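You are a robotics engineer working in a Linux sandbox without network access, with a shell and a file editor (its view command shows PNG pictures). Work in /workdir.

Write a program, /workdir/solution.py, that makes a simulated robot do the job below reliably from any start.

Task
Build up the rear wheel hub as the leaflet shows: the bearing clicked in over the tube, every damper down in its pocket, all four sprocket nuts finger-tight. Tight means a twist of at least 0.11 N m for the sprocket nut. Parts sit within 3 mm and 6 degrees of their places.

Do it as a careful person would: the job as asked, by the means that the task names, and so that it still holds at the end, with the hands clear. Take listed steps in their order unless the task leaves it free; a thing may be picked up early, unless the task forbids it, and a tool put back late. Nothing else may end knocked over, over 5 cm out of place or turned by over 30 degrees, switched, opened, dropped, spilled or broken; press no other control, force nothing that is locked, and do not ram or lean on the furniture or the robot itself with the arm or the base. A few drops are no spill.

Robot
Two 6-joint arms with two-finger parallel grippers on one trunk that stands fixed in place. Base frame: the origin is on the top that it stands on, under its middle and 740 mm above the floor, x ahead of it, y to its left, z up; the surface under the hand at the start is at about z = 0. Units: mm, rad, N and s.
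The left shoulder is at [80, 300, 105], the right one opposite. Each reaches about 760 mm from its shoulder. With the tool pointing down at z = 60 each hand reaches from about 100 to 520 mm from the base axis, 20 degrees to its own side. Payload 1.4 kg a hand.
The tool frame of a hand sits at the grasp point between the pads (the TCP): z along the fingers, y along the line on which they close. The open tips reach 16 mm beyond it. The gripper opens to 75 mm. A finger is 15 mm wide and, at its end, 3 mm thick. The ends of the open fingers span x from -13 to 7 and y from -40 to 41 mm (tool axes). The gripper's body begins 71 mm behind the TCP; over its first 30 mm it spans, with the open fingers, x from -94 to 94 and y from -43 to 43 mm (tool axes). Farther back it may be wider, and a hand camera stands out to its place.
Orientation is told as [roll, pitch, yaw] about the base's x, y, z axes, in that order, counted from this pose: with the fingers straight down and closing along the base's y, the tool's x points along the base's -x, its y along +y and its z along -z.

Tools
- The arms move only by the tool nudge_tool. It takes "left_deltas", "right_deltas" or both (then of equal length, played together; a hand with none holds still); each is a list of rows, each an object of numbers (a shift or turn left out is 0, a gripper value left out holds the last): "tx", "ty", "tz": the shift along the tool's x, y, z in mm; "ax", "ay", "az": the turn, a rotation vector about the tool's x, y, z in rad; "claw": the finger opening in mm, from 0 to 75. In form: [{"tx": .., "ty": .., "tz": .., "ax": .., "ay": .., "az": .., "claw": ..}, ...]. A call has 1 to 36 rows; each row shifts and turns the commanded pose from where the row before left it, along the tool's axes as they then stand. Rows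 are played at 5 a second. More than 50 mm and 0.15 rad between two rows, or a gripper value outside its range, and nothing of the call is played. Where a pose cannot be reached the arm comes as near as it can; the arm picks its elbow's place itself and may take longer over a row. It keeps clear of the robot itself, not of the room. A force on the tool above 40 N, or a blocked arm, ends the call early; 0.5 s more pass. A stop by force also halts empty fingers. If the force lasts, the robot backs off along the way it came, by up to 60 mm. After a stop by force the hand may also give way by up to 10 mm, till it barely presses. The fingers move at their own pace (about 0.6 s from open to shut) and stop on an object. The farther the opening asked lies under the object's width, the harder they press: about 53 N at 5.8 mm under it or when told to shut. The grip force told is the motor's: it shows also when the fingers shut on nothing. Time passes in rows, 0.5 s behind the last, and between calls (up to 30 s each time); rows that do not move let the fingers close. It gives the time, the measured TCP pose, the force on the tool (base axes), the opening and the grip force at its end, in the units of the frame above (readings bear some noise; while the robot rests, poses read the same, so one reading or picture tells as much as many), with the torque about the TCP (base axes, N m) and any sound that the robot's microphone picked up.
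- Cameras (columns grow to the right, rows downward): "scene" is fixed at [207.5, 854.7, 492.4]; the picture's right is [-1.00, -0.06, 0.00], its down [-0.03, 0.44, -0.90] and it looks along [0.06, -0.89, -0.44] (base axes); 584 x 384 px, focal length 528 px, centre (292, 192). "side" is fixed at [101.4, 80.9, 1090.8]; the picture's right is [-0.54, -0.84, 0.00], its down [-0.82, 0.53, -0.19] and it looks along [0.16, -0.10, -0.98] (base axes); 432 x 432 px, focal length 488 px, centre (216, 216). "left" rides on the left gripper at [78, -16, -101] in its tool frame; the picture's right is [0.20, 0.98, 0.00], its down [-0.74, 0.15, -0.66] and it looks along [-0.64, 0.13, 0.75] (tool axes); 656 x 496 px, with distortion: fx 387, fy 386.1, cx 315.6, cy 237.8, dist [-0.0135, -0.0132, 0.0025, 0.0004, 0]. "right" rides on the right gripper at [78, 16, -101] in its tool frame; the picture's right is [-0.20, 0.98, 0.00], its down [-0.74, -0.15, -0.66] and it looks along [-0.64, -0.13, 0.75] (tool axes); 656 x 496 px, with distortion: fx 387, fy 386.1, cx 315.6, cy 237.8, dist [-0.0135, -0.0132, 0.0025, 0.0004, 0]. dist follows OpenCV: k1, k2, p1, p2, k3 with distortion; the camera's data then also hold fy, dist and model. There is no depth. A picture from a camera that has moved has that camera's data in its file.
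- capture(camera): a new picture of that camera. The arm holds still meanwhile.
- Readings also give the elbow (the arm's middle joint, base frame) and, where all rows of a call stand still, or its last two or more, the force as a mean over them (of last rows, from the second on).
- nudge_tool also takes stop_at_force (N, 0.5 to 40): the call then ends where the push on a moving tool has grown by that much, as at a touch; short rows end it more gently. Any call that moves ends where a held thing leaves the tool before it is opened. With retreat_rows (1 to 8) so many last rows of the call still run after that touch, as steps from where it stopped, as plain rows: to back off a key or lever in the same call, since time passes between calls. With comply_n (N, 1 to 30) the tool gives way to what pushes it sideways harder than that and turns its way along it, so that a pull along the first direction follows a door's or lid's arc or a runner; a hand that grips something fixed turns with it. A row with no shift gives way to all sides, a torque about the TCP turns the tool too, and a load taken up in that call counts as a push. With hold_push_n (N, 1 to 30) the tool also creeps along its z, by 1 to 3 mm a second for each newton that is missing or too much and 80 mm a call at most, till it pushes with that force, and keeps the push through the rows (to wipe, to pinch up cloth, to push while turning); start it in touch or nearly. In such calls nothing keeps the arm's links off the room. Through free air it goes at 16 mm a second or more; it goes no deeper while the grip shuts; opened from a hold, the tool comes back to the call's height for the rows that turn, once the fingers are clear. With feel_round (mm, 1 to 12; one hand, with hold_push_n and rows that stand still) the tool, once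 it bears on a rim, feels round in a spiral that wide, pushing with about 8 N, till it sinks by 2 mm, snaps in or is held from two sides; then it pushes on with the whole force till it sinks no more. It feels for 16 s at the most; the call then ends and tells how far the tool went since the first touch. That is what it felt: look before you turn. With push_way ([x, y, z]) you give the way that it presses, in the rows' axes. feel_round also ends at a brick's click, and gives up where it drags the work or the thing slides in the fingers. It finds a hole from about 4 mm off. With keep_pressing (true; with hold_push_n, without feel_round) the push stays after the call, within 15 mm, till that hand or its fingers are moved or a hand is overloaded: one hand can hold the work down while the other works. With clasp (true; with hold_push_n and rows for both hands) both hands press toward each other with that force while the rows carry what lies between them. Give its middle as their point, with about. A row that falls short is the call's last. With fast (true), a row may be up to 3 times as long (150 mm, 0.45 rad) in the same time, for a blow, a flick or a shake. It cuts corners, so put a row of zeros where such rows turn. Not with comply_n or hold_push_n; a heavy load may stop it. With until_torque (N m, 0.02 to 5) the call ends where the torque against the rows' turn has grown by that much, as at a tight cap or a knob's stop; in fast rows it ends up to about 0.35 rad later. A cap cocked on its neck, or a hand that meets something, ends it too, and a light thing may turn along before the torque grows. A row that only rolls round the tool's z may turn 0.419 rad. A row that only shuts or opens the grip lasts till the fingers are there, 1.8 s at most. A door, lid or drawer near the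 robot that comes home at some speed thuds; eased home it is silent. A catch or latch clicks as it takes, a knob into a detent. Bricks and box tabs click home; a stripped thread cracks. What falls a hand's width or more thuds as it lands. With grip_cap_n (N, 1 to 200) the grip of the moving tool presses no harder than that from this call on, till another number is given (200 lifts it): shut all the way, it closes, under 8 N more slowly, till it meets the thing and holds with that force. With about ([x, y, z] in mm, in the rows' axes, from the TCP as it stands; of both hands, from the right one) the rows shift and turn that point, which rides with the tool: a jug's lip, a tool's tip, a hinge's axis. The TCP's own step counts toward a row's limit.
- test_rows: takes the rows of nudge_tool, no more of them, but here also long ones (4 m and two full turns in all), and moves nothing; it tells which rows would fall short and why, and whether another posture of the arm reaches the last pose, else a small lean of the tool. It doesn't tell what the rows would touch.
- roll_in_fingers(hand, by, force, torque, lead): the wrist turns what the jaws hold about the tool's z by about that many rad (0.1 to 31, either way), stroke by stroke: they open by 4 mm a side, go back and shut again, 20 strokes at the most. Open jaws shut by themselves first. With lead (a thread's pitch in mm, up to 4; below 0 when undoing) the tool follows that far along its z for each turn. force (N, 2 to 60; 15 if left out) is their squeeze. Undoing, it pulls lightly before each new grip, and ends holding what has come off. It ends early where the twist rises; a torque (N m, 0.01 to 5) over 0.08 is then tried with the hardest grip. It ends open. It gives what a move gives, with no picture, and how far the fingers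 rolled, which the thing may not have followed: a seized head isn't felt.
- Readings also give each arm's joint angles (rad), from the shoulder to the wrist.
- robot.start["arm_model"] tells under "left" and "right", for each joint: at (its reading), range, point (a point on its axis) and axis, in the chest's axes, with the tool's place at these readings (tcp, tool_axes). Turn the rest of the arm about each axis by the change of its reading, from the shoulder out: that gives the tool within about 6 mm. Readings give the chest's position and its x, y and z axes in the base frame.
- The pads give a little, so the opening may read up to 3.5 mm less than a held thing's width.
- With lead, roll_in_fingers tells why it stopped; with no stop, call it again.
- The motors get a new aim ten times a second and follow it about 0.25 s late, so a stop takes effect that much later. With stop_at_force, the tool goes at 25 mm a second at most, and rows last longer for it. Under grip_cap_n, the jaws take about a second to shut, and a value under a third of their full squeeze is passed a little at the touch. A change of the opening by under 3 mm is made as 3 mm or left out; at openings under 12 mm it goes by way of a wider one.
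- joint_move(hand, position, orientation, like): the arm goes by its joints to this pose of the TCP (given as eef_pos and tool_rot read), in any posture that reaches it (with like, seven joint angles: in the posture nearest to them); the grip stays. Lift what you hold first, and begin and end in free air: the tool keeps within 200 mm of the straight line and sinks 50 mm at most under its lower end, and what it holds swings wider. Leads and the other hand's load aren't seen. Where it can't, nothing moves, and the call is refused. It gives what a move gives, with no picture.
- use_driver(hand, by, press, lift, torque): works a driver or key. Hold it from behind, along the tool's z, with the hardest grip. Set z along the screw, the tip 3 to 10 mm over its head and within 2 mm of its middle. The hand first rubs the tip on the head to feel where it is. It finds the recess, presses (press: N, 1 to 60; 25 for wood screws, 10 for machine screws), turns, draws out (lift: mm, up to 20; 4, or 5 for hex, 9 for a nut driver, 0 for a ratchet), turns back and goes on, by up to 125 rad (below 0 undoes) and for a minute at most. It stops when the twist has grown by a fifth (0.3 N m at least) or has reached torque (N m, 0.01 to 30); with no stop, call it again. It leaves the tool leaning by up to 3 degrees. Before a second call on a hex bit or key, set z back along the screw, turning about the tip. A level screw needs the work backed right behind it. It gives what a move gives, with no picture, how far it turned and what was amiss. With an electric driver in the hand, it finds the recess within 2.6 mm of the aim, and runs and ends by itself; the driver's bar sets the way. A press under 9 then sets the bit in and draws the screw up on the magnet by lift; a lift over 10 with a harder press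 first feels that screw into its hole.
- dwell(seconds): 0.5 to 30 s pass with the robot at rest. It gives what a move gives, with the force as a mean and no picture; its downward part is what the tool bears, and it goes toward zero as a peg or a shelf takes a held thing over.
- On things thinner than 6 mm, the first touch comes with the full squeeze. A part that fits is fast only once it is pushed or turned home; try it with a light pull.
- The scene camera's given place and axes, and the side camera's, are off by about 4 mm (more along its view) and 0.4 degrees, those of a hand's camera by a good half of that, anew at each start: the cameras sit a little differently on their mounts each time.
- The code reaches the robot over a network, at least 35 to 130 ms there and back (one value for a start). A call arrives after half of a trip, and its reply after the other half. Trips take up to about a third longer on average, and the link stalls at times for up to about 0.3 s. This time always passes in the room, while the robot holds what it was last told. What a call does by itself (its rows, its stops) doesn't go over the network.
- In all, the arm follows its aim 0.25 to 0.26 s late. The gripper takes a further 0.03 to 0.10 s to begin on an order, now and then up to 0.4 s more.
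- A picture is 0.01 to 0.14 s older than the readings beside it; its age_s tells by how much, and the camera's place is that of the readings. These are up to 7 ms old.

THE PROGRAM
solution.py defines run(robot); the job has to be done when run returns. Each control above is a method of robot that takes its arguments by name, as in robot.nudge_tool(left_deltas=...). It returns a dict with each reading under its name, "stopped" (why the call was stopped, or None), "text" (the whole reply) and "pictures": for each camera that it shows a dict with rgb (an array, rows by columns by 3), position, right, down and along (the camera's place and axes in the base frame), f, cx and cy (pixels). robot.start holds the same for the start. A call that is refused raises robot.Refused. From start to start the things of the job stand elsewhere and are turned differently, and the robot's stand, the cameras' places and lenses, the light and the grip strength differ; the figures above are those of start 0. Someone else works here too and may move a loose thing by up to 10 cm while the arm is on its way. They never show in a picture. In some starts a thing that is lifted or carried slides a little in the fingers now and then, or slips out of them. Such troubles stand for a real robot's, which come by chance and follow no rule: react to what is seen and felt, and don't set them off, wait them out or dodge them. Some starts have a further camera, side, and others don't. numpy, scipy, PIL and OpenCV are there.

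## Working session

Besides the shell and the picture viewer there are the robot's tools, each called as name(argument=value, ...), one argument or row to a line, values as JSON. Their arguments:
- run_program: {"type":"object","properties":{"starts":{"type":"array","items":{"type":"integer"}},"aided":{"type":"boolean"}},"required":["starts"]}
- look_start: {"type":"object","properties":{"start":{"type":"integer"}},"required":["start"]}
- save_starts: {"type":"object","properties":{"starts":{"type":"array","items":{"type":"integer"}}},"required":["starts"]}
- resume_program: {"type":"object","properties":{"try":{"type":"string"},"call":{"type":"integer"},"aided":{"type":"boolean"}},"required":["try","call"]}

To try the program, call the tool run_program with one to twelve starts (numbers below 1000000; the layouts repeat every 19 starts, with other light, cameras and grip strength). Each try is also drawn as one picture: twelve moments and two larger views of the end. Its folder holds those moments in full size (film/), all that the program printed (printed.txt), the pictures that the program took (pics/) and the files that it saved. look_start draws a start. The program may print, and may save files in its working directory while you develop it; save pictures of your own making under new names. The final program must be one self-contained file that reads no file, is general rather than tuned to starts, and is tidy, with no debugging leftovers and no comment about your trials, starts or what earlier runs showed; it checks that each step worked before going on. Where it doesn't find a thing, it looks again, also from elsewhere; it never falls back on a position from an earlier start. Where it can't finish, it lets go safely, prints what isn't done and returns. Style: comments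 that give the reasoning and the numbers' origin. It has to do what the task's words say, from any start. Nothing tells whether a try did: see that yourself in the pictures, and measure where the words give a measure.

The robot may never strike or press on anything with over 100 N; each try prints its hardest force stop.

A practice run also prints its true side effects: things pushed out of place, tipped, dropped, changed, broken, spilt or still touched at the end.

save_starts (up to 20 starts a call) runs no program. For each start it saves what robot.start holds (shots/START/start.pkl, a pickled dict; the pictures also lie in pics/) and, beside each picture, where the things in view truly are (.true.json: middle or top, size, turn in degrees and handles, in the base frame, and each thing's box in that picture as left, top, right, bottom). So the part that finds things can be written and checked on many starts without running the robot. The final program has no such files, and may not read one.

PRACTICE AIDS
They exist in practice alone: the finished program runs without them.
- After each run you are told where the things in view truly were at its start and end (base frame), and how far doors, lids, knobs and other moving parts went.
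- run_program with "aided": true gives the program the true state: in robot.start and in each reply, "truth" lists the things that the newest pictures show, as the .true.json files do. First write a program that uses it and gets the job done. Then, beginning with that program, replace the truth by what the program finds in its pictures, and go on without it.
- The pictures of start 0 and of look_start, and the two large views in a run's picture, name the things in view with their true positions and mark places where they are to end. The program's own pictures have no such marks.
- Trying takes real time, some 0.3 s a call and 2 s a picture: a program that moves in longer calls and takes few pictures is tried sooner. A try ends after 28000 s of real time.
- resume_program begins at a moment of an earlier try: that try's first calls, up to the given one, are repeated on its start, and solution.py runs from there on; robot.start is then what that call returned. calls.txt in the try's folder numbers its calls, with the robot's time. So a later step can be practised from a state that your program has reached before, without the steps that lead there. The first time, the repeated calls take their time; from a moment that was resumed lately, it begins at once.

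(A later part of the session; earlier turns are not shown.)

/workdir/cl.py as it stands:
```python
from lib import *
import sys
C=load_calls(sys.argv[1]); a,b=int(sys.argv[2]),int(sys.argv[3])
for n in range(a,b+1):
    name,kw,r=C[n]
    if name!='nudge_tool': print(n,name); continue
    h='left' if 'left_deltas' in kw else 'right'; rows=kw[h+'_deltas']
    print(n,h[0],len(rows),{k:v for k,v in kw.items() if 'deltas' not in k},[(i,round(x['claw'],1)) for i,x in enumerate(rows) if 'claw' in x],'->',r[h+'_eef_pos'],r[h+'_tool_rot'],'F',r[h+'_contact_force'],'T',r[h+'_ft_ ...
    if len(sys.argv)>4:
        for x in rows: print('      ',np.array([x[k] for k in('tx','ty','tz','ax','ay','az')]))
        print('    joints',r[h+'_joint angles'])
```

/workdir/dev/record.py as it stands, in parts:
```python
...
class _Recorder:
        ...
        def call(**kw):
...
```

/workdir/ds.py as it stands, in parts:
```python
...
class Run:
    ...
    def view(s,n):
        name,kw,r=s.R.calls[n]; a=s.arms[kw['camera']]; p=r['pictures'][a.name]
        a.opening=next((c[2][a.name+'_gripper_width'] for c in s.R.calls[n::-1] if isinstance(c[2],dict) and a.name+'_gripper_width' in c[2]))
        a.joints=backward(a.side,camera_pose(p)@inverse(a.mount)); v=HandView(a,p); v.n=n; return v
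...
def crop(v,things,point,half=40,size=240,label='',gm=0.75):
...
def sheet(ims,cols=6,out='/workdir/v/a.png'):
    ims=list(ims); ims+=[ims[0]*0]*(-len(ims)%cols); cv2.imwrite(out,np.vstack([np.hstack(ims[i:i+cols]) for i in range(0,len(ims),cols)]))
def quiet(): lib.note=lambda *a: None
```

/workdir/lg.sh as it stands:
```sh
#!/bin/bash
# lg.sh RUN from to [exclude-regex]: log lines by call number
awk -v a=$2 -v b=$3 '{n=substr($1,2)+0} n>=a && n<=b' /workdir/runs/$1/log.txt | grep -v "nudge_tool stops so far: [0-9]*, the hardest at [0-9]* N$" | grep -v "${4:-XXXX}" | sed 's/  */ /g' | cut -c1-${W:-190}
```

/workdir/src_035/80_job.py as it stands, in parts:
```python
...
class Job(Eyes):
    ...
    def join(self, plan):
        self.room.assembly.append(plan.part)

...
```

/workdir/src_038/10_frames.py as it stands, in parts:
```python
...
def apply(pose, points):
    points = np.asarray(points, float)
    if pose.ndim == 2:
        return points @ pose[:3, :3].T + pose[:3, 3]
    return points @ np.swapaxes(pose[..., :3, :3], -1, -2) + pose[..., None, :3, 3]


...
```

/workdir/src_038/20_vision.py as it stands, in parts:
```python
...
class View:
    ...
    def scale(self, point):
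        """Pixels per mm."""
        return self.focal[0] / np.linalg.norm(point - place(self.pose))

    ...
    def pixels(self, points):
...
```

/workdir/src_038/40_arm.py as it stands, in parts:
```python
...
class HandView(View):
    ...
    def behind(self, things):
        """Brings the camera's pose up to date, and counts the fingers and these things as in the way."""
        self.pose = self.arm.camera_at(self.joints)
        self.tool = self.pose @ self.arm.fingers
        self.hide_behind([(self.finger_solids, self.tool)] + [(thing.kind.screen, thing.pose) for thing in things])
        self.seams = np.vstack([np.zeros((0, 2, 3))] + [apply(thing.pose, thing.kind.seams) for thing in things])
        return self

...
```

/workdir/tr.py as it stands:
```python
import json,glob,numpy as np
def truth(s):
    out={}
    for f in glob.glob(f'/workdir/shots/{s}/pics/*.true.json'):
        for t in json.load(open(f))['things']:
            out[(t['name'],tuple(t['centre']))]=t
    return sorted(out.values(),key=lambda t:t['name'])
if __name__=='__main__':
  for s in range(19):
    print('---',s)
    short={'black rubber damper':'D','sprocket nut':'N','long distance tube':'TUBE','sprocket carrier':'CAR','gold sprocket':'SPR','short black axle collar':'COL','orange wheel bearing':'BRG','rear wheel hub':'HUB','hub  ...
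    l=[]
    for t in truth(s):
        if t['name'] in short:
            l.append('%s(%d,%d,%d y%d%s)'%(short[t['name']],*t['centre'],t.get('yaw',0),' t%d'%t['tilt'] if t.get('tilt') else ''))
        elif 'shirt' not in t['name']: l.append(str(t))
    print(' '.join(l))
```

```bash
cd /workdir; W=230 ./lg.sh 038_start82 67 100 "at \[\|test_rows" | head -30; echo; W=230 ./lg.sh 038_start82 268 300 "at \[\|test_rows"; python3 cl.py 038_start82 275 284
```

```text
[67 234s] checkpoint left12
[67 235s] PLAN bearing [ 222. -172. 19.] 0 right lean -8 cost 2.9 True [ 0. 0. 72.]
[72 248s] see bearing (211, 0.79, True, array([ 0.02, -0.08, -0. , 2.61, 1.84, -0.64]), 'z', 12.674798898594947)
[78 255s] took bearing 35.4 [-0.22 -0.15 0.01 -0.04 0.12 -0. ]
[79 258s] > nudge_tool stopped in row 6 (right hand): the held thing left the tool; the commanded pose is now the measured one
[79 258s] TROUBLE stopped in row 6 (right hand): the held thing left the tool; the commanded pose is now the measured one
[84 266s] seek ['bearing'] right [ 123. -140. 234.] [('bearing', array([ 220., -172., 18.]), 0)]
[84 266s] PLAN bearing [ 220. -172. 18.] 0 right lean 8 cost 3.14 True [ 0. 0. 72.]
[87 273s] see bearing (252, 0.82, True, array([-0.21, 0.28, -0. , -2.74, 0.96, 0.35]), 'z', 12.48900911798898)
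[92 281s] took bearing 35.9 [-0.27 0.04 -0.15 0.24 0.07 -0.34]
[94 286s] held bearing 0.59 230 0.7 [-0.12 0.08 -0.02 -0.08 -0.29 0.01] 35.9
[94 286s] onward True 2.5 [ 0. 0. 72.] 0
[97 293s] held bearing 0.68 260 0.74 [ 0.07 -0.17 0.01 0.17 0.01 0.06] 35.9
[97 293s] base hub 0.82 161 [-0.02 -0.04 0.14 -0.38 -1.35 1.02]
[99 298s] held bearing 0.69 275 0.76 [ 0.1 -0.6 0.01 -0.16 -0.06 -0.04] 35.9
[99 298s] base hub 0.81 141 [-0.01 -0.04 0.02 -0.23 0.5 0.46]
[99 298s] trim [4.61 2.44 1.15]

[268 654s] base hub 0.8 13 [-0.03 -0.02 -0. -0.41 -0.67 -0.06]
[268 654s] seated carrier 0.8 401 0.79 high 0.26 tilt 0.24 [0.52 0.19]
[268 654s] checkpoint left6
[268 654s] PLAN sprocket [405. 319. 29.] 0 left lean -8 cost 2.86 True [ 0. 0. 44.]
[271 659s] see sprocket 0.95 144.6 [ 0.05 0.06 -0.15 -0.65 0.01 -0.83]
[277 668s] took sprocket 48.5 [-0.67 0.02 -0.23 0.68 -1.14 0.08]
[279 673s] wide 0.32 41 0.46 -> 0.92 287 0.85
[279 673s] held sprocket 0.92 287 0.85 [-0.86 4.07 0.3 -0.56 0.21 3.85] 47.8
[279 673s] onward True 1.57 [ 0. 0. 44.] 0
[281 678s] > nudge_tool stopped in row 16 (left hand): the held thing left the tool; the commanded pose is now the measured one
[281 678s] TROUBLE stopped in row 16 (left hand): the held thing left the tool; the commanded pose is now the measured one
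[286 685s] seek ['sprocket'] left [137. 162. 236.] []
[289 691s] seek ['sprocket'] left [362. -51. 300.] []
[292 699s] seek ['sprocket'] left [382. 204. 234.] []
[297 707s] seek ['sprocket'] right [124. 39. 215.] []
[300 712s] seek ['sprocket'] right [ 253. -123. 238.] []
275 l 1 {} [] -> [366.0, 307.7, 38.3] [0.067, -0.091, 0.754] F [-2.3, -1.7, -0.9] T [0.02, -0.02, 0.04] w 63.1 0.0 
276 l 1 {} [] -> [366.0, 307.7, 38.3] [0.068, -0.091, 0.754] F [-0.4, -0.1, -0.5] T [0.01, 0.01, 0.03] w 63.1 0.0 
277 l 2 {} [(0, 0.0)] -> [366.2, 305.9, 39.2] [0.061, -0.086, 0.756] F [0.4, 0.0, -0.2] T [0.04, -0.15, -0.05] w 48.5 56.1 
278 l 6 {} [] -> [362.8, 304.0, 76.2] [0.07, -0.086, 0.756] F [-2.5, -0.6, -4.2] T [-0.05, 0.04, -0.05] w 47.8 51.0 
279 capture
280 test_rows
281 l 16 {} [] -> [295.8, 100.6, 147.8] [0.007, -0.182, -0.801] F [-1.6, 1.0, -0.4] T [0.04, 0.0, 0.03] w 4.1 0.0 stopped in row 16 (left hand): the held thing left the tool;
282 l 2 {} [(0, 0.0)] -> [295.8, 100.8, 147.7] [0.007, -0.182, -0.799] F [1.5, -2.4, 1.4] T [0.01, 0.0, 0.02] w 0.0 42.6 
283 l 4 {} [] -> [292.4, 105.6, 170.3] [0.009, -0.183, -0.801] F [-1.2, 0.2, -2.9] T [-0.03, -0.06, 0.01] w 0.0 42.9 
284 test_rows
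```

View /workdir/runs/038_start82/film.png

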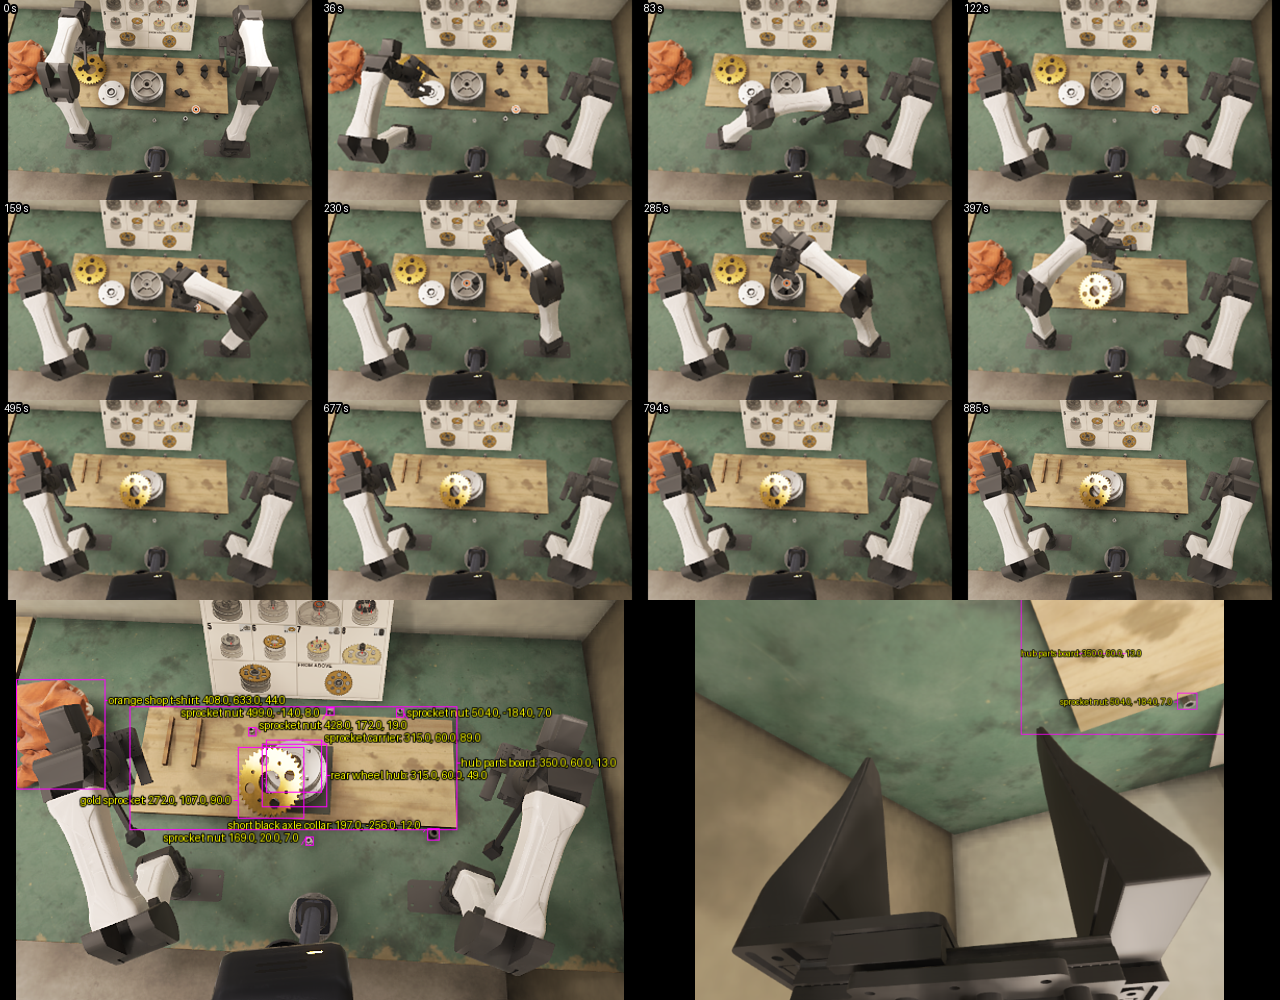

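```bash
cd /workdir && python3 - <<'E'
import re,glob,numpy as np
for f in sorted(glob.glob('runs/03[5-8]_*/log.txt')):
    out=[]; first=False
    for l in open(f):
        if ' took ' in l: first=True
        m=re.search(r'\[(\d+) .*held (\w+) ([\d.]+) .*?\[(.*?)\] ([\d.]+)',l)
        if m:
            v=np.array(m[4].split(),float)
            if np.abs(v[:3]).max()>3.5 or np.abs(v[3:]).max()>2.2: out.append('%s%s:%s(%s r%d,%d,%d t%.1f,%.1f,%.1f)'%('*' if first else '',m[1],m[2][:3],m[3],*v))
            first=False
        if 'left the tool' in l and 'TROUBLE' in l: out.append('DROP'+l.split()[0])
    print(f.split('/')[1],' '.join(out[:14]))
E
```

```text
035_start38 *41:tub(0.57 r0,2,0 t-0.6,-1.2,-3.9) *183:dam(0.73 r0,0,0 t-3.0,-0.5,0.4) *251:dam(0.67 r0,-1,0 t-2.5,1.0,1.4)
035_start40 132:tub(0.64 r1,16,0 t10.8,-1.3,-5.3) *233:dam(0.62 r-1,0,0 t-2.3,-0.3,0.6) 240:dam(0.5 r1,4,1 t2.1,-0.6,-0.4) 245:dam(0.58 r0,-4,-1 t-1.7,0.6,0.6) *315:dam(0.67 r-1,0,0 t-3.8,-0.4,0.1)
035_start41 *44:tub(0.81 r0,0,0 t-2.6,-0.8,0.2) *156:dam(0.58 r0,0,0 t-2.4,-0.1,-0.0) 163:dam(0.62 r0,2,0 t2.7,0.2,-2.9) *199:dam(0.68 r0,0,0 t-3.5,-0.5,0.5) *225:dam(0.72 r0,0,-1 t-3.4,-0.5,0.2) *273:spr(0.91 r0,4,0 t0.3,0.3,4.0) 1136:nut(0.64 r0,-16,4 t-2.9,-0.0,0.3)
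035_start47 DROP[91 146:dam(0.48 r0,4,0 t3.4,0.8,-1.9) 250:car(0.52 r0,1,0 t3.0,-0.4,2.8) *271:spr(0.92 r1,4,0 t0.3,0.2,4.0)
035_start49 
036_start42 225:dam(0.43 r1,-8,0 t0.9,1.1,-2.1) *248:dam(0.73 r0,0,0 t-3.0,-0.4,0.6)
036_start44 50:tub(0.66 r0,3,0 t2.4,-0.7,-0.2) *115:dam(0.69 r0,0,0 t-4.8,-0.3,0.1) *177:dam(0.74 r0,0,0 t-2.8,-0.5,-0.1) *211:dam(0.71 r0,0,0 t-2.8,-0.3,0.4) *350:car(0.63 r0,0,0 t-3.5,-0.1,-0.4) *474:spr(0.88 r0,3,0 t-0.2,0.3,2.7) *501:nut(0.81 r0,0,1 t-3.2,-0.3,-0.8)
036_start48 
036_start56 *420:spr(0.93 r0,3,0 t0.3,0.3,3.6) 844:nut(0.4 r5,-13,1 t-3.2,1.6,0.1)
036_start57 *182:dam(0.64 r0,0,0 t-2.3,-0.1,0.8) *233:dam(0.73 r0,0,0 t-2.7,-0.4,0.2) DROP[432 *548:nut(0.63 r0,1,-4 t0.4,-0.4,0.1)
037_start61 
037_start63 
037_start67 *82:nut(0.36 r0,2,-3 t-2.4,-1.1,-0.3)
037_start75 *61:dam(0.55 r0,0,0 t-3.0,-0.6,0.5) *85:dam(0.61 r0,-6,0 t5.8,1.6,7.8)
038_start77 *169:dam(0.74 r0,0,0 t-4.9,-0.3,0.6) *203:dam(0.52 r0,0,1 t-3.0,-1.3,0.6) *258:spr(0.87 r0,5,0 t-0.2,0.2,5.0)
038_start80 *78:tub(0.64 r0,0,0 t-3.0,-0.5,-0.4) 87:tub(0.58 r0,5,0 t5.3,0.5,-1.5) *155:dam(0.57 r0,0,0 t-2.5,-0.3,0.7) *186:dam(0.62 r0,0,0 t-2.5,-0.1,0.8) *275:car(0.81 r0,0,0 t-3.7,-0.4,0.3) *302:spr(0.89 r0,5,0 t-0.5,0.2,3.7) *414:nut(0.79 r0,0,1 t-2.4,0.2,-0.3) *590:nut(0.79 r-2,-5,0 t4.2,-0.3,2.6) DROP[670
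038_start82 DROP[79 *126:dam(0.58 r0,0,-1 t-2.3,-0.6,0.5) *188:dam(0.7 r-1,0,0 t-3.2,-0.1,0.5) *222:dam(0.71 r-1,0,1 t-2.5,-0.1,0.9) *279:spr(0.92 r0,4,0 t-0.6,0.2,3.9) DROP[281
038_start83 *139:dam(0.67 r-1,-1,0 t-3.5,-0.2,0.1) *201:dam(0.67 r0,0,0 t-2.4,-0.1,1.0) 617:col(0.55 r1,5,0 t4.6,-0.1,-3.2)
038_start86 *264:spr(0.88 r0,6,0 t0.7,0.2,5.1) *487:nut(0.64 r0,-2,1 t2.9,-0.3,0.1)
038_start94 *115:dam(0.55 r0,0,-1 t-2.6,-0.2,0.2) *180:dam(0.71 r-1,5,-1 t-3.3,0.2,2.6) *258:dam(0.48 r0,7,-1 t-0.6,1.4,-3.4) *323:spr(0.9 r0,3,0 t0.2,0.3,2.7) *592:nut(0.64 r0,0,0 t-2.4,-0.2,-0.2) 615:nut(0.65 r1,0,9 t-0.5,0.2,0.9)
```

```bash
cd /workdir && W=200 ./lg.sh 038_start94 584 704 "at \[\|test_rows\|base " 
```

```text
[584 2384s] checkpoint left2
[584 2387s] PLAN nut [470. -99. 18.] 0 right lean -12 cost 7.85 False [150. 0. 6.]
[587 2394s] see nut (64, 0.72, True, array([-0.26, -0.28, -0.89, -1.86, 3.88, 0.27]), 'z', 11.831482071966427)
[590 2402s] took nut 12.2 [-0.19 0.21 0.32 -1.24 -0.08 0.15]
[592 2408s] held nut 0.64 63 0.78 [ 0.05 -0.37 -0.86 -2.37 -0.24 -0.21] 12.2
[592 2409s] onward False inf [150. 0. 6.] 0
[598 2427s] PLAN nut [150. 0. 6.] 0 left lean -8 cost 5.72 True [-32. 32. 48.]
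[603 2438s] see nut (86, 0.87, True, array([-0.27, 0.3 , -1.42, -1.66, -5.55, 0.12]), 'z', 0.11909172042723222)
[610 2448s] took nut 15.1 [-0.06 0.02 -0.18 -0.63 0.34 -0.07]
[612 2452s] held nut 0.6 46 0.64 [ 1.12 0.06 -0.91 0.91 1.24 0.03] 15.3
[612 2452s] onward True 4.81 [-32. 32. 48.] 0
[615 2462s] wide 0.53 36 0.59 -> 0.65 56 0.69
[615 2462s] held nut 0.65 56 0.69 [ 1.8 0.06 9.5 -0.48 0.18 0.87] 15.3
[617 2467s] held nut 0.62 60 0.71 [ 0.3 -0.73 1.59 -0.07 -0.06 -0.02] 15.3
[617 2467s] trim [ 1.77 1.12 -0.34]
[619 2475s] held nut 0.66 69 0.76 [ 0.17 -0.24 0.46 -0.01 -0.03 -0.02] 15.3
[619 2475s] stands [-0.25 -0.41 -0.66 1.07 1.09 -4.52] lag 2.91 [2.9, -2.3, 13.6]
[621 2497s] turned [ 5.73 -0.2 -4.55] lag 4.62
[623 2503s] pulled [ 2.78 1.55 -0.98] lag -1.15
[625 2517s] held nut 0.72 71 0.77 [ 0.04 0.67 0.09 0.17 -0.26 -0.01] 15.3
[625 2517s] stands [-0.88 0.23 -0.8 0.73 -0.22 -4.68] lag 2.72 [2.5, -1.8, 13.6]
[627 2538s] turned [ 3.98 -0.55 -4.8 ] lag 4.92
[629 2545s] pulled [ 0.87 0.54 -0.78] lag -0.92
[631 2557s] held nut 0.7 73 0.78 [ 0.05 0.02 0.11 0.04 -0.1 -0.03] 15.1
[631 2557s] stands [-0.72 0.29 -0.85 -1.38 -0.45 -4.6 ] lag 2.85 [3.6, -2.4, 12.0]
[633 2578s] turned [ 3.62 0.25 -4.71] lag 4.73
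[635 2585s] pulled [ 0.91 1.15 -1.96] lag -1.72
[637 2598s] held nut 0.74 74 0.79 [ 0.05 -0.27 -0.09 -0.02 -0. -0.01] 15.1
[637 2598s] stands [-0.63 0.16 -0.79 -0.52 0.34 -4.61] lag 2.68 [0.1, -0.2, 10.3]
[639 2619s] turned [ 4.4 0.01 -4.73] lag 4.73
[641 2625s] pulled [ 0.44 1.54 -1.75] lag -1.45
[643 2638s] held nut 0.71 71 0.77 [ 0.04 -0.01 -0.02 0.03 -0.01 -0.02] 15.1
[643 2638s] stands [-0.77 0.04 -0.57 -1.22 0.34 -4.55] lag 2.97 [4.7, -2.3, 11.2]
[645 2657s] turned [ 4.45 0.32 -4.66] lag 4.63
[647 2663s] pulled [ 1.7 1.26 -1.33] lag -1.24
[649 2674s] held nut 0.73 70 0.77 [ 0.01 -0.04 0.1 0.04 -0.03 -0.02] 15.1
[649 2674s] stands [-0.58 0.06 -0.99 -0.39 -0.41 -4.61] lag 2.74 [2.5, -1.0, 12.4]
[651 2694s] turned [ 4.26 -0.08 -4.69] lag 4.78
[653 2700s] pulled [ 1.55 0.98 -1.21] lag -1.21
[655 2710s] held nut 0.71 72 0.77 [ 0.02 -0.01 0.1 0.02 -0.01 -0.01] 15.1
[655 2710s] stands [-0.78 -0.04 -0.97 -0.34 -0.66 -4.57] lag 2.92 [3.2, -3.3, 13.3]
[657 2723s] turned [ 4. -0.29 -4.72] lag 4.29
[659 2728s] pulled [ 1.89 1.05 -2.33] lag -1.94
[661 2736s] held nut 0.72 73 0.78 [-0.02 0.21 -0.19 0.04 -0.01 -0.01] 15.1
[661 2736s] stands [-1.05 -0.04 -0.73 0.52 0.82 -4.68] lag 2.74 [3.2, -1.6, 13.4]
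[663 2753s] turned [ 4.5 -0.39 -4.65] lag 4.46
[665 2758s] pulled [ 1.39 1.73 -2.67] lag -2.26
[667 2771s] held nut 0.72 74 0.79 [ 0.06 -0.14 0.29 0.05 -0.01 -0.03] 15.1
[667 2771s] stands [-0.77 -0.22 -1.03 0.05 -0.67 -4.66] lag 2.79 [2.9, -1.0, 12.8]
[669 2785s] turned [ 3.46 -0.36 -4.76] lag 4.5
[671 2791s] pulled [ 1.19 0.47 -2.92] lag -2.52
[673 2804s] held nut 0.73 70 0.77 [ 0.06 -0.46 0.08 -0.04 0.01 -0.02] 15.1
[673 2804s] stands [-0.85 -0.66 -1.19 -0.21 0.02 -4.7 ] lag 2.75 [1.8, -1.6, 13.6]
[675 2824s] turned [ 3.73 0.03 -4.76] lag 4.36
[677 2830s] pulled [ 1.64 1.12 -3.1 ] lag -2.63
[680 2839s] nut depth 3.66 guess 4.61 0.29 0.37 21.1 -0.01
[681 2846s] TROUBLE the fingers have missed the nut
[685 2855s] nut depth 3.74 guess 4.61 0.12 0.31 25.2 0.05
[685 2855s] TROUBLE the nut has come off its stud
[689 2863s] seek ['nut'] left [364. 224. 237.] []
[694 2875s] seek ['nut'] right [ 437. -117. 232.] []
[699 2887s] seek ['nut'] left [194. 245. 202.] []
[702 2896s] seek ['nut'] left [360. 277. 221.] [('nut', array([ 228., -317., 8.]), 100)]
[702 2897s] TROUBLE the nut can't be reached as it seems to lie
```

```bash
cd /workdir && cat > cr.py <<'E'
# cr.py RUN half call...: crops around the fingertips (raw | overlay picture of the run)
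from ds import *
import sys
quiet(); r=Run(sys.argv[1]); half=float(sys.argv[2]); ims=[]
for n in map(int,sys.argv[3:]):
    v=r.view(n).behind([]); p=apply(v.tool,[0,0,14.]); f=f'/workdir/runs/{r.name}/o{n:04d}.jpg'
    if os.path.exists(f):
        o=cv2.imread(f)[::-1,::-1]; px=(v.pixels(p)+.5)*2-.5; size=340; sc=size/(2*half*v.scale(p))/2
        im=cv2.warpAffine(np.ascontiguousarray(o),np.array([[sc,0,size/2-sc*px[0]],[0,sc,size/2-sc*px[1]]]),(size,size),flags=cv2.INTER_CUBIC)[::-1,::-1]
        im=np.ascontiguousarray((255*(im/255)**.75).astype(np.uint8)); cv2.putText(im,str(n),(2,14),0,.5,(0,255,255),1,cv2.LINE_AA); ims.append(im)
    else: ims.append(crop(v,[],p,half,340,str(n)))
sheet(ims,4)
E
python3 cr.py 038_start94 30 603 612 615 619 621 623 677 680; python3 cl.py 038_start94 603 611
```

```text
603 capture
604 l 4 {} [(0, 24.8)] -> [147.1, 14.8, 41.8] [0.012, -0.078, -1.3] F [0.1, 0.9, 2.1] T [0.01, 0.0, -0.01] w 25.1 0.1 
605 l 1 {} [] -> [146.9, 14.2, 40.3] [0.012, -0.077, -1.302] F [-1.2, 1.9, -0.2] T [-0.01, -0.04, 0.0] w 25.1 0.1 
606 l 1 {} [] -> [149.2, 13.1, 40.2] [0.005, -0.075, -1.298] F [-0.3, 1.4, -1.7] T [0.02, -0.01, 0.07] w 25.1 0.0 
607 l 1 {} [] -> [148.5, 13.5, 41.1] [0.007, -0.077, -1.305] F [0.3, -3.5, -0.1] T [0.0, 0.01, 0.01] w 25.1 0.0 
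608 l 5 {} [] -> [149.4, 9.8, 22.0] [0.007, -0.077, -1.305] F [-0.2, 0.1, 1.1] T [0.06, 0.0, 0.05] w 25.1 0.0 
609 l 1 {} [] -> [149.3, 11.6, 20.0] [0.007, -0.073, -1.306] F [0.4, -0.7, 0.4] T [0.05, 0.0, 0.04] w 25.1 0.0 
610 l 2 {} [(0, 0.0)] -> [148.6, 11.2, 20.1] [0.009, -0.079, -1.306] F [-0.9, 1.1, -0.5] T [0.0, -0.02, 0.04] w 15.1 60.4 
611 l 6 {} [] -> [148.9, 15.1, 58.3] [0.009, -0.077, -1.306] F [-0.9, 0.9, -2.6] T [-0.03, 0.04, 0.01] w 15.3 59.8 
```

View /workdir/v/a.png

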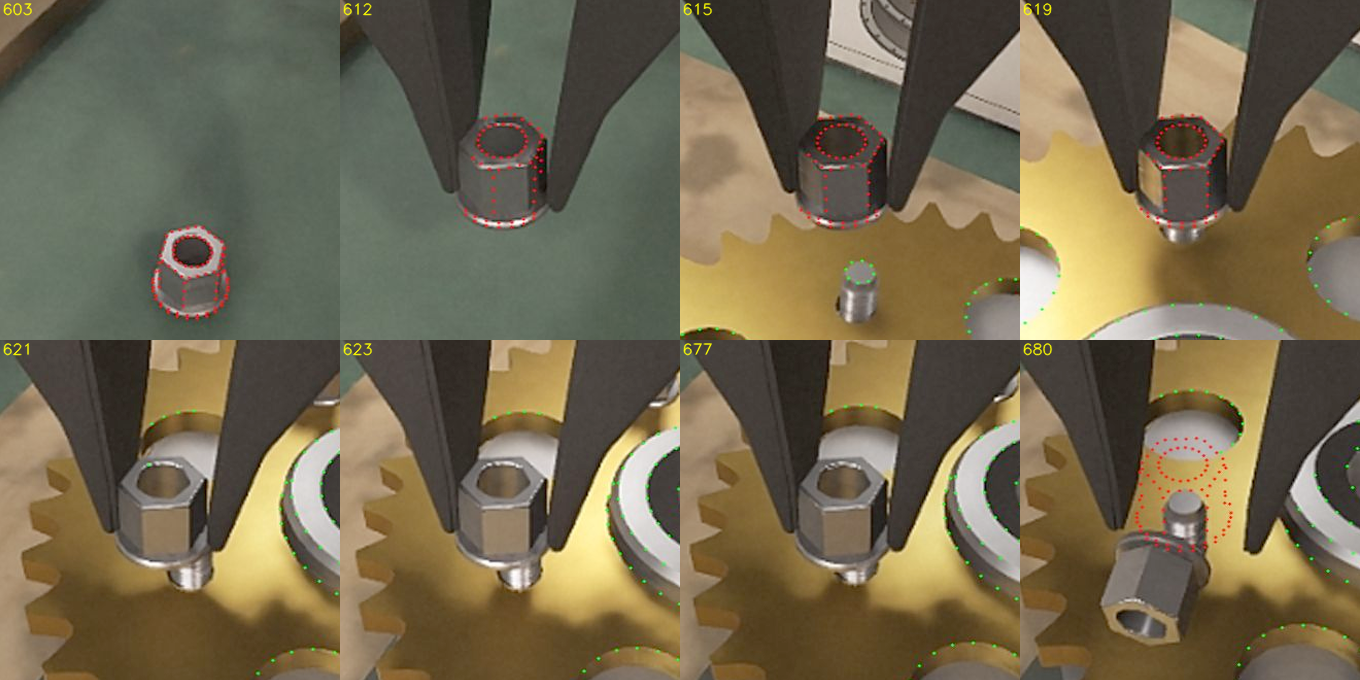

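```bash
cd /workdir && grep -h -A1 " turned " runs/03[68]_*/log.txt | grep -v "^--" | grep -v "base " >/dev/null; python3 - <<'E'
import re,glob,numpy as np
for f in sorted(glob.glob('runs/03[68]_*/log.txt')):
    out=[]
    for l in open(f):
        m=re.search(r'took nut ([\d.]+)',l)
        if m: out.append('\n   w'+m[1])
        m=re.search(r'stands \[(.*?)\] lag ([-\d.]+)',l)
        if m and out: v=np.array(m[1].split(),float); out.append('s(%.1f,%.1f)'%(np.hypot(*v[3:5]),v[5]))
        m=re.search(r'(turned|pulled) \[(.*?)\] lag ([-\d.]+)',l)
        if m: v=np.array(m[2].split(),float); out.append('%s(%.1f,%.1f,L%.1f)'%(m[1][0].upper(),np.hypot(*v[:2]),v[2],float(m[3])))
        if 'PLAN collar' in l: break
    print(f.split('/')[1],'\n'.join(x[:260] for x in ' '.join(out).split('\n')))
E
```

```text
036_start42 
036_start44 
   w15.7 s(1.3,-6.2) T(1.3,-6.3,L3.4) P(1.2,-6.1,L-3.0) 
   w13.6 s(0.2,-4.4) T(0.4,-5.1,L3.8) P(0.5,-4.9,L-2.7) 
   w13.6 s(1.1,-4.4) T(0.5,-5.5,L4.5) P(0.8,-5.1,L-2.4)
036_start48 
036_start56 
   w13.7 s(0.9,-5.0) T(0.4,-5.7,L3.9) P(0.3,-5.4,L-2.6) 
   w13.7 s(0.9,-4.9) T(0.8,-5.8,L3.6) P(0.7,-5.8,L-3.1) 
   w13.7 s(1.2,0.0) T(6.3,0.4,L7.6) P(0.5,4.4,L-0.3) s(1.3,0.0) T(5.8,0.4,L7.4) P(1.7,5.1,L-0.1) s(1.2,0.0) T(6.2,0.2,L7.2) P(2.1,4.5,L-0.4) s(1.3,0.0) T(6.0,0.3,L7.1) P(1.3,4.7,L0.0) s(0.1,0.0) T(6.4,0.2,L7.2) P(2.9,3.7,L-0.9) s(1.4,0.0) T(6.4,0.3,L7.1) P(3.9
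   w13.7 s(0.8,0.0) T(6.2,0.1,L6.9) P(1.2,3.7,L-1.3) s(0.3,0.0) T(6.2,0.3,L7.4) P(1.9,5.2,L0.0) s(0.2,0.0) T(5.9,0.3,L7.3) P(1.4,5.3,L0.2) s(0.3,0.0) T(4.9,0.1,L7.5) P(2.2,5.5,L0.2) s(0.6,0.0) T(2.7,0.2,L7.2) P(1.3,5.1,L-0.0) s(0.4,0.0) T(5.4,0.2,L7.5) P(2.6,6
036_start57 
   w13.9 s(0.4,-5.2) T(0.2,-5.8,L3.7) P(0.3,-5.4,L-2.7) 
   w15.7 s(2.8,-7.0) T(1.5,-6.9,L3.6) P(0.8,-6.1,L-2.2) 
   w13.9 s(2.2,0.0) s(0.4,-4.3) T(0.4,-5.5,L4.1) P(0.3,-5.4,L-3.5) 
   w15.1 s(1.6,0.0) s(0.5,-4.5) T(0.5,-5.1,L4.4) P(0.5,-3.7,L-1.3)
038_start77 
   w13.8 s(0.2,-4.5) T(0.3,-5.6,L3.4) P(0.5,-5.2,L-2.8) 
   w13.8 s(1.5,0.0) s(1.8,0.0) s(0.2,-4.3) T(1.3,-4.2,L4.2) P(1.6,-3.6,L-2.5) 
   w13.9 s(1.1,-5.1) T(1.4,-6.2,L5.0) P(1.3,-6.0,L-2.4) 
   w12.0 
   w13.8 s(1.0,-6.0) T(0.4,-6.7,L4.3) P(0.3,-6.4,L-2.5)
038_start80 
   w13.8 s(0.5,-5.0) T(1.0,-6.1,L3.4) P(0.9,-5.7,L-2.3) 
   w13.9 s(0.4,-4.8) T(0.2,-5.6,L4.2) P(0.1,-5.4,L-3.2) 
   w12.0 
   w15.3 s(1.3,-6.0) T(0.9,-7.0,L3.8) P(0.8,-6.3,L-2.5) 
   w15.3 
   w12.0 
   w15.3 s(0.3,-2.8) T(2.2,-2.7,L4.5) P(2.2,1.0,L-1.1) s(1.5,-2.8) T(2.4,-2.6,L5.1) P(2.7,1.2,L-1.1) s(0.5,-2.9) T(2.4,-7.3,L1.1) P(2.3,-6.9,L-2.0)
038_start82 
038_start83 
   w15.3 s(0.6,-5.5) T(0.5,-5.9,L3.2) P(0.4,-5.8,L-3.6) 
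   w13.9 
   w13.9 s(2.0,0.0) s(0.8,-4.4) T(1.2,-4.2,L3.8) P(1.4,-3.7,L-2.4) 
   w13.9 s(0.7,-5.2) T(1.2,-6.7,L3.3) P(1.1,-6.5,L-3.0) 
   w15.1 s(1.8,0.0) s(1.8,0.0) s(0.4,-4.6) T(0.5,-5.2,L4.1) P(0.8,-4.6,L-2.5)
038_start86 
   w13.9 s(0.4,-2.8) T(6.0,-1.8,L4.6) P(2.1,1.5,L-1.3) s(1.4,-7.0) T(1.4,-7.1,L2.7) P(1.3,-6.9,L-3.2) 
   w13.9 s(0.1,-4.8) T(0.3,-5.3,L3.9) P(0.7,-4.6,L-2.5) 
   w15.5 
   w15.5 
   w13.9 s(1.3,-6.6) T(0.6,-6.3,L3.9) P(0.5,-6.0,L-3.9)
038_start94 
   w13.7 s(1.2,-5.7) T(1.3,-6.1,L4.3) P(0.6,-5.4,L-1.7) 
   w13.8 s(0.4,-4.4) T(0.3,-5.0,L4.5) P(0.5,-4.8,L-3.3) 
   w13.8 s(0.2,-4.9) T(0.6,-5.6,L4.4) P(0.6,-5.5,L-3.2) 
   w12.2 
   w15.1 s(1.5,-4.5) T(5.7,-4.5,L4.6) P(3.2,-1.0,L-1.1) s(0.8,-4.7) T(4.0,-4.8,L4.9) P(1.0,-0.8,L-0.9) s(1.5,-4.6) T(3.6,-4.7,L4.7) P(1.5,-2.0,L-1.7) s(0.6,-4.6) T(4.4,-4.7,L4.7) P(1.6,-1.8,L-1.4) s(1.3,-4.5) T(4.5,-4.7,L4.6) P(2.1,-1.3,L-1.2) s(0.6,-4.6) T(4.
```

```bash
cd /workdir && W=170 ./lg.sh 038_start77 360 384 "at \[\|test_rows\|base "; python3 cl.py 038_start77 371 376;  W=170 ./lg.sh 038_start80 660 682 "at \[\|test_rows\|base "; python3 cl.py 038_start80 666 671; echo; W=170 ./lg.sh 038_start80 388 404 "at \[\|test_rows\|base "; python3 cl.py 038_start80 393 401
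```

```text
[361 1095s] stroke 144 93 True 12.7 0.0
[362 1097s] nut depth 6.95 guess 5.76 0.62 0.83 12.7 0.0
[364 1118s] stroke 237 0 True 12.7 -0.03
[365 1119s] nut depth 7.76 guess 7.78 0.63 0.79 12.7 -0.03
[367 1142s] stroke 237 0 True 12.7 0.0
[368 1144s] nut depth 8.71 guess 8.59 0.67 0.8 12.7 0.0
[370 1164s] stroke 237 0 True 14.2 0.03
[371 1166s] nut depth 9.46 guess 9.54 0.66 0.76 14.2 0.03
[373 1189s] stroke 234 0 True 12.7 0.02
[374 1190s] nut depth 10.09 guess 10.27 0.64 0.82 12.7 0.02
[375 1203s] TROUBLE the fingers have missed the nut
[379 1209s] nut depth 8.03 guess 10.09 0.72 0.81 25.4 0.01
[383 1214s] nut depth 8.42 guess 8.03 0.78 0.86 25.4 -0.01
371 capture
372 r 14 {'fast': True} [(0, 21.0), (13, 10.5)] -> [291.8, 26.4, 122.0] [-0.035, -0.094, 2.99] F [2.1, 2.5, 0.1] T [-0.05, 0.01, 0.01] w 12.8 12.6 
373 r 12 {'fast': True, 'until_torque': 0.3} [] -> [282.2, 31.9, 122.8] [-0.019, -0.01, -1.086] F [1.5, 5.9, -0.3] T [0.12, 0.0, 0.02] w 12.7 11.9 
374 capture
375 r 14 {'fast': True} [(0, 21.0), (13, 10.5)] -> [277.5, 38.9, 122.2] [-0.089, -0.171, 3.01] F [-3.9, 7.2, 4.2] T [0.08, 0.06, -0.06] w 10.1 0.2 
376 r 4 {} [] -> [291.5, 24.1, 146.4] [-0.045, -0.101, 2.995] F [1.5, 2.9, 1.1] T [0.05, 0.03, 0.06] w 10.4 0.0 
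[661 2755s] stroke 213 3 True 13.8 -0.03
[662 2756s] nut depth 10.16 guess 10.28 0.62 0.75 13.8 -0.03
[664 2792s] stroke 216 0 True 12.6 0.02
[665 2794s] nut depth 10.94 guess 10.91 0.59 0.74 12.6 0.02
[667 2832s] stroke 219 3 True 13.9 0.03
[668 2834s] nut depth 11.48 guess 11.72 0.63 0.76 13.9 0.03
[670 2875s] > nudge_tool stopped in row 10 (right hand): the held thing left the tool; the commanded pose is now the measured one
[670 2875s] TROUBLE stopped in row 10 (right hand): the held thing left the tool; the commanded pose is now the measured one
[675 2888s] nut depth 12.59 guess 11.48 0.65 0.68 25.2 -0.05
[679 2893s] nut depth 12.74 guess 12.59 0.73 0.85 25.2 0.0
[681 2904s] > nudge_tool stopped in row 3 (right hand): the torque grew by the amount asked; the commanded pose is now the measured one
666 r 13 {'fast': True} [(0, 21.0), (12, 10.5)] -> [360.3, -67.9, 116.5] [0.044, -0.176, 2.608] F [3.7, 2.8, 1.1] T [-0.12, 0.13, 0.05] w 13.9 31.9 
667 r 11 {'fast': True, 'until_torque': 0.3} [] -> [350.4, -56.4, 116.7] [-0.072, -0.112, -1.243] F [-5.0, -1.3, -0.5] T [0.19, -0.11, 0.03] w 13.9 31.6 
668 capture
669 r 13 {'fast': True} [(0, 21.0), (12, 10.5)] -> [360.4, -68.6, 115.5] [0.041, -0.175, 2.608] F [0.1, -1.0, 0.7] T [-0.02, 0.02, 0.0] w 12.6 17.9 
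670 r 11 {'fast': True, 'until_torque': 0.3} [] -> [347.5, -55.0, 118.5] [-0.07, -0.084, -1.145] F [0.8, 1.9, 0.8] T [-0.04, -0.02, 0.0] w 12.2 20.2 stopped in row 10 (right hand): the held thing left the tool
671 r 2 {} [(0, 22.2)] -> [347.5, -55.1, 118.4] [-0.07, -0.087, -1.145] F [0.6, 0.2, 0.3] T [0.02, 0.02, 0.06] w 22.2 0.0 

[388 1324s] checkpoint left4
[388 1324s] PLAN nut [420. 21. 19.] 0 left lean -16 cost 6.73 True [-32. 32. 48.]
[393 1332s] see nut (75, 0.79, True, array([-0.53, 0.16, -1.29, -1.27, -1.11, -0.42]), 'z', 12.07372992524304)
[400 1344s] > nudge_tool stopped in row 1 (left hand): the force on the tool passed its limit at 40 N (the readings are from after the stop); the commanded pose is now th
[400 1344s] TROUBLE stopped in row 1 (left hand): the force on the tool passed its limit at 40 N (the readings are from after the stop); the commanded pose is now the mea
[402 1349s] PLAN nut [419. 20. 18.] 0 left lean -12 cost 7.09 True [-32. 32. 48.]
393 capture
394 l 4 {} [(0, 24.8)] -> [413.9, 14.7, 52.2] [0.005, -0.321, -0.719] F [0.5, -0.8, 0.8] T [0.0, 0.03, -0.03] w 25.2 0.1 
395 l 1 {} [] -> [413.8, 14.8, 52.6] [0.005, -0.321, -0.719] F [-1.3, 0.8, -0.5] T [0.06, -0.06, -0.05] w 25.2 0.1 
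396 l 1 {} [] -> [413.0, 15.6, 52.8] [0.005, -0.32, -0.719] F [1.7, -2.4, 0.2] T [-0.01, 0.0, 0.01] w 25.2 0.0 
397 l 1 {} [] -> [412.4, 15.0, 52.7] [0.005, -0.32, -0.721] F [2.6, -2.7, -0.2] T [0.02, 0.02, 0.01] w 25.2 0.0 
398 l 5 {} [] -> [417.3, 10.0, 33.5] [0.005, -0.319, -0.723] F [-4.8, 5.0, -1.4] T [0.09, 0.02, -0.01] w 25.2 0.2 
399 l 1 {} [] -> [416.8, 10.9, 32.8] [0.007, -0.325, -0.723] F [5.5, -5.0, 0.2] T [0.04, 0.05, -0.02] w 25.4 0.1 
400 l 2 {} [(0, 0.0)] -> [416.3, 10.4, 33.6] [0.002, -0.332, -0.721] F [4.5, -3.8, 2.4] T [0.05, 0.08, 0.02] w 13.7 54.0 stopped in row 1 (left hand): the force on the tool passed i
401 l 2 {} [(0, 23.7)] -> [416.2, 10.1, 33.8] [0.002, -0.33, -0.723] F [-0.4, -0.1, 0.4] T [0.01, -0.02, 0.02] w 23.7 0.0 
```

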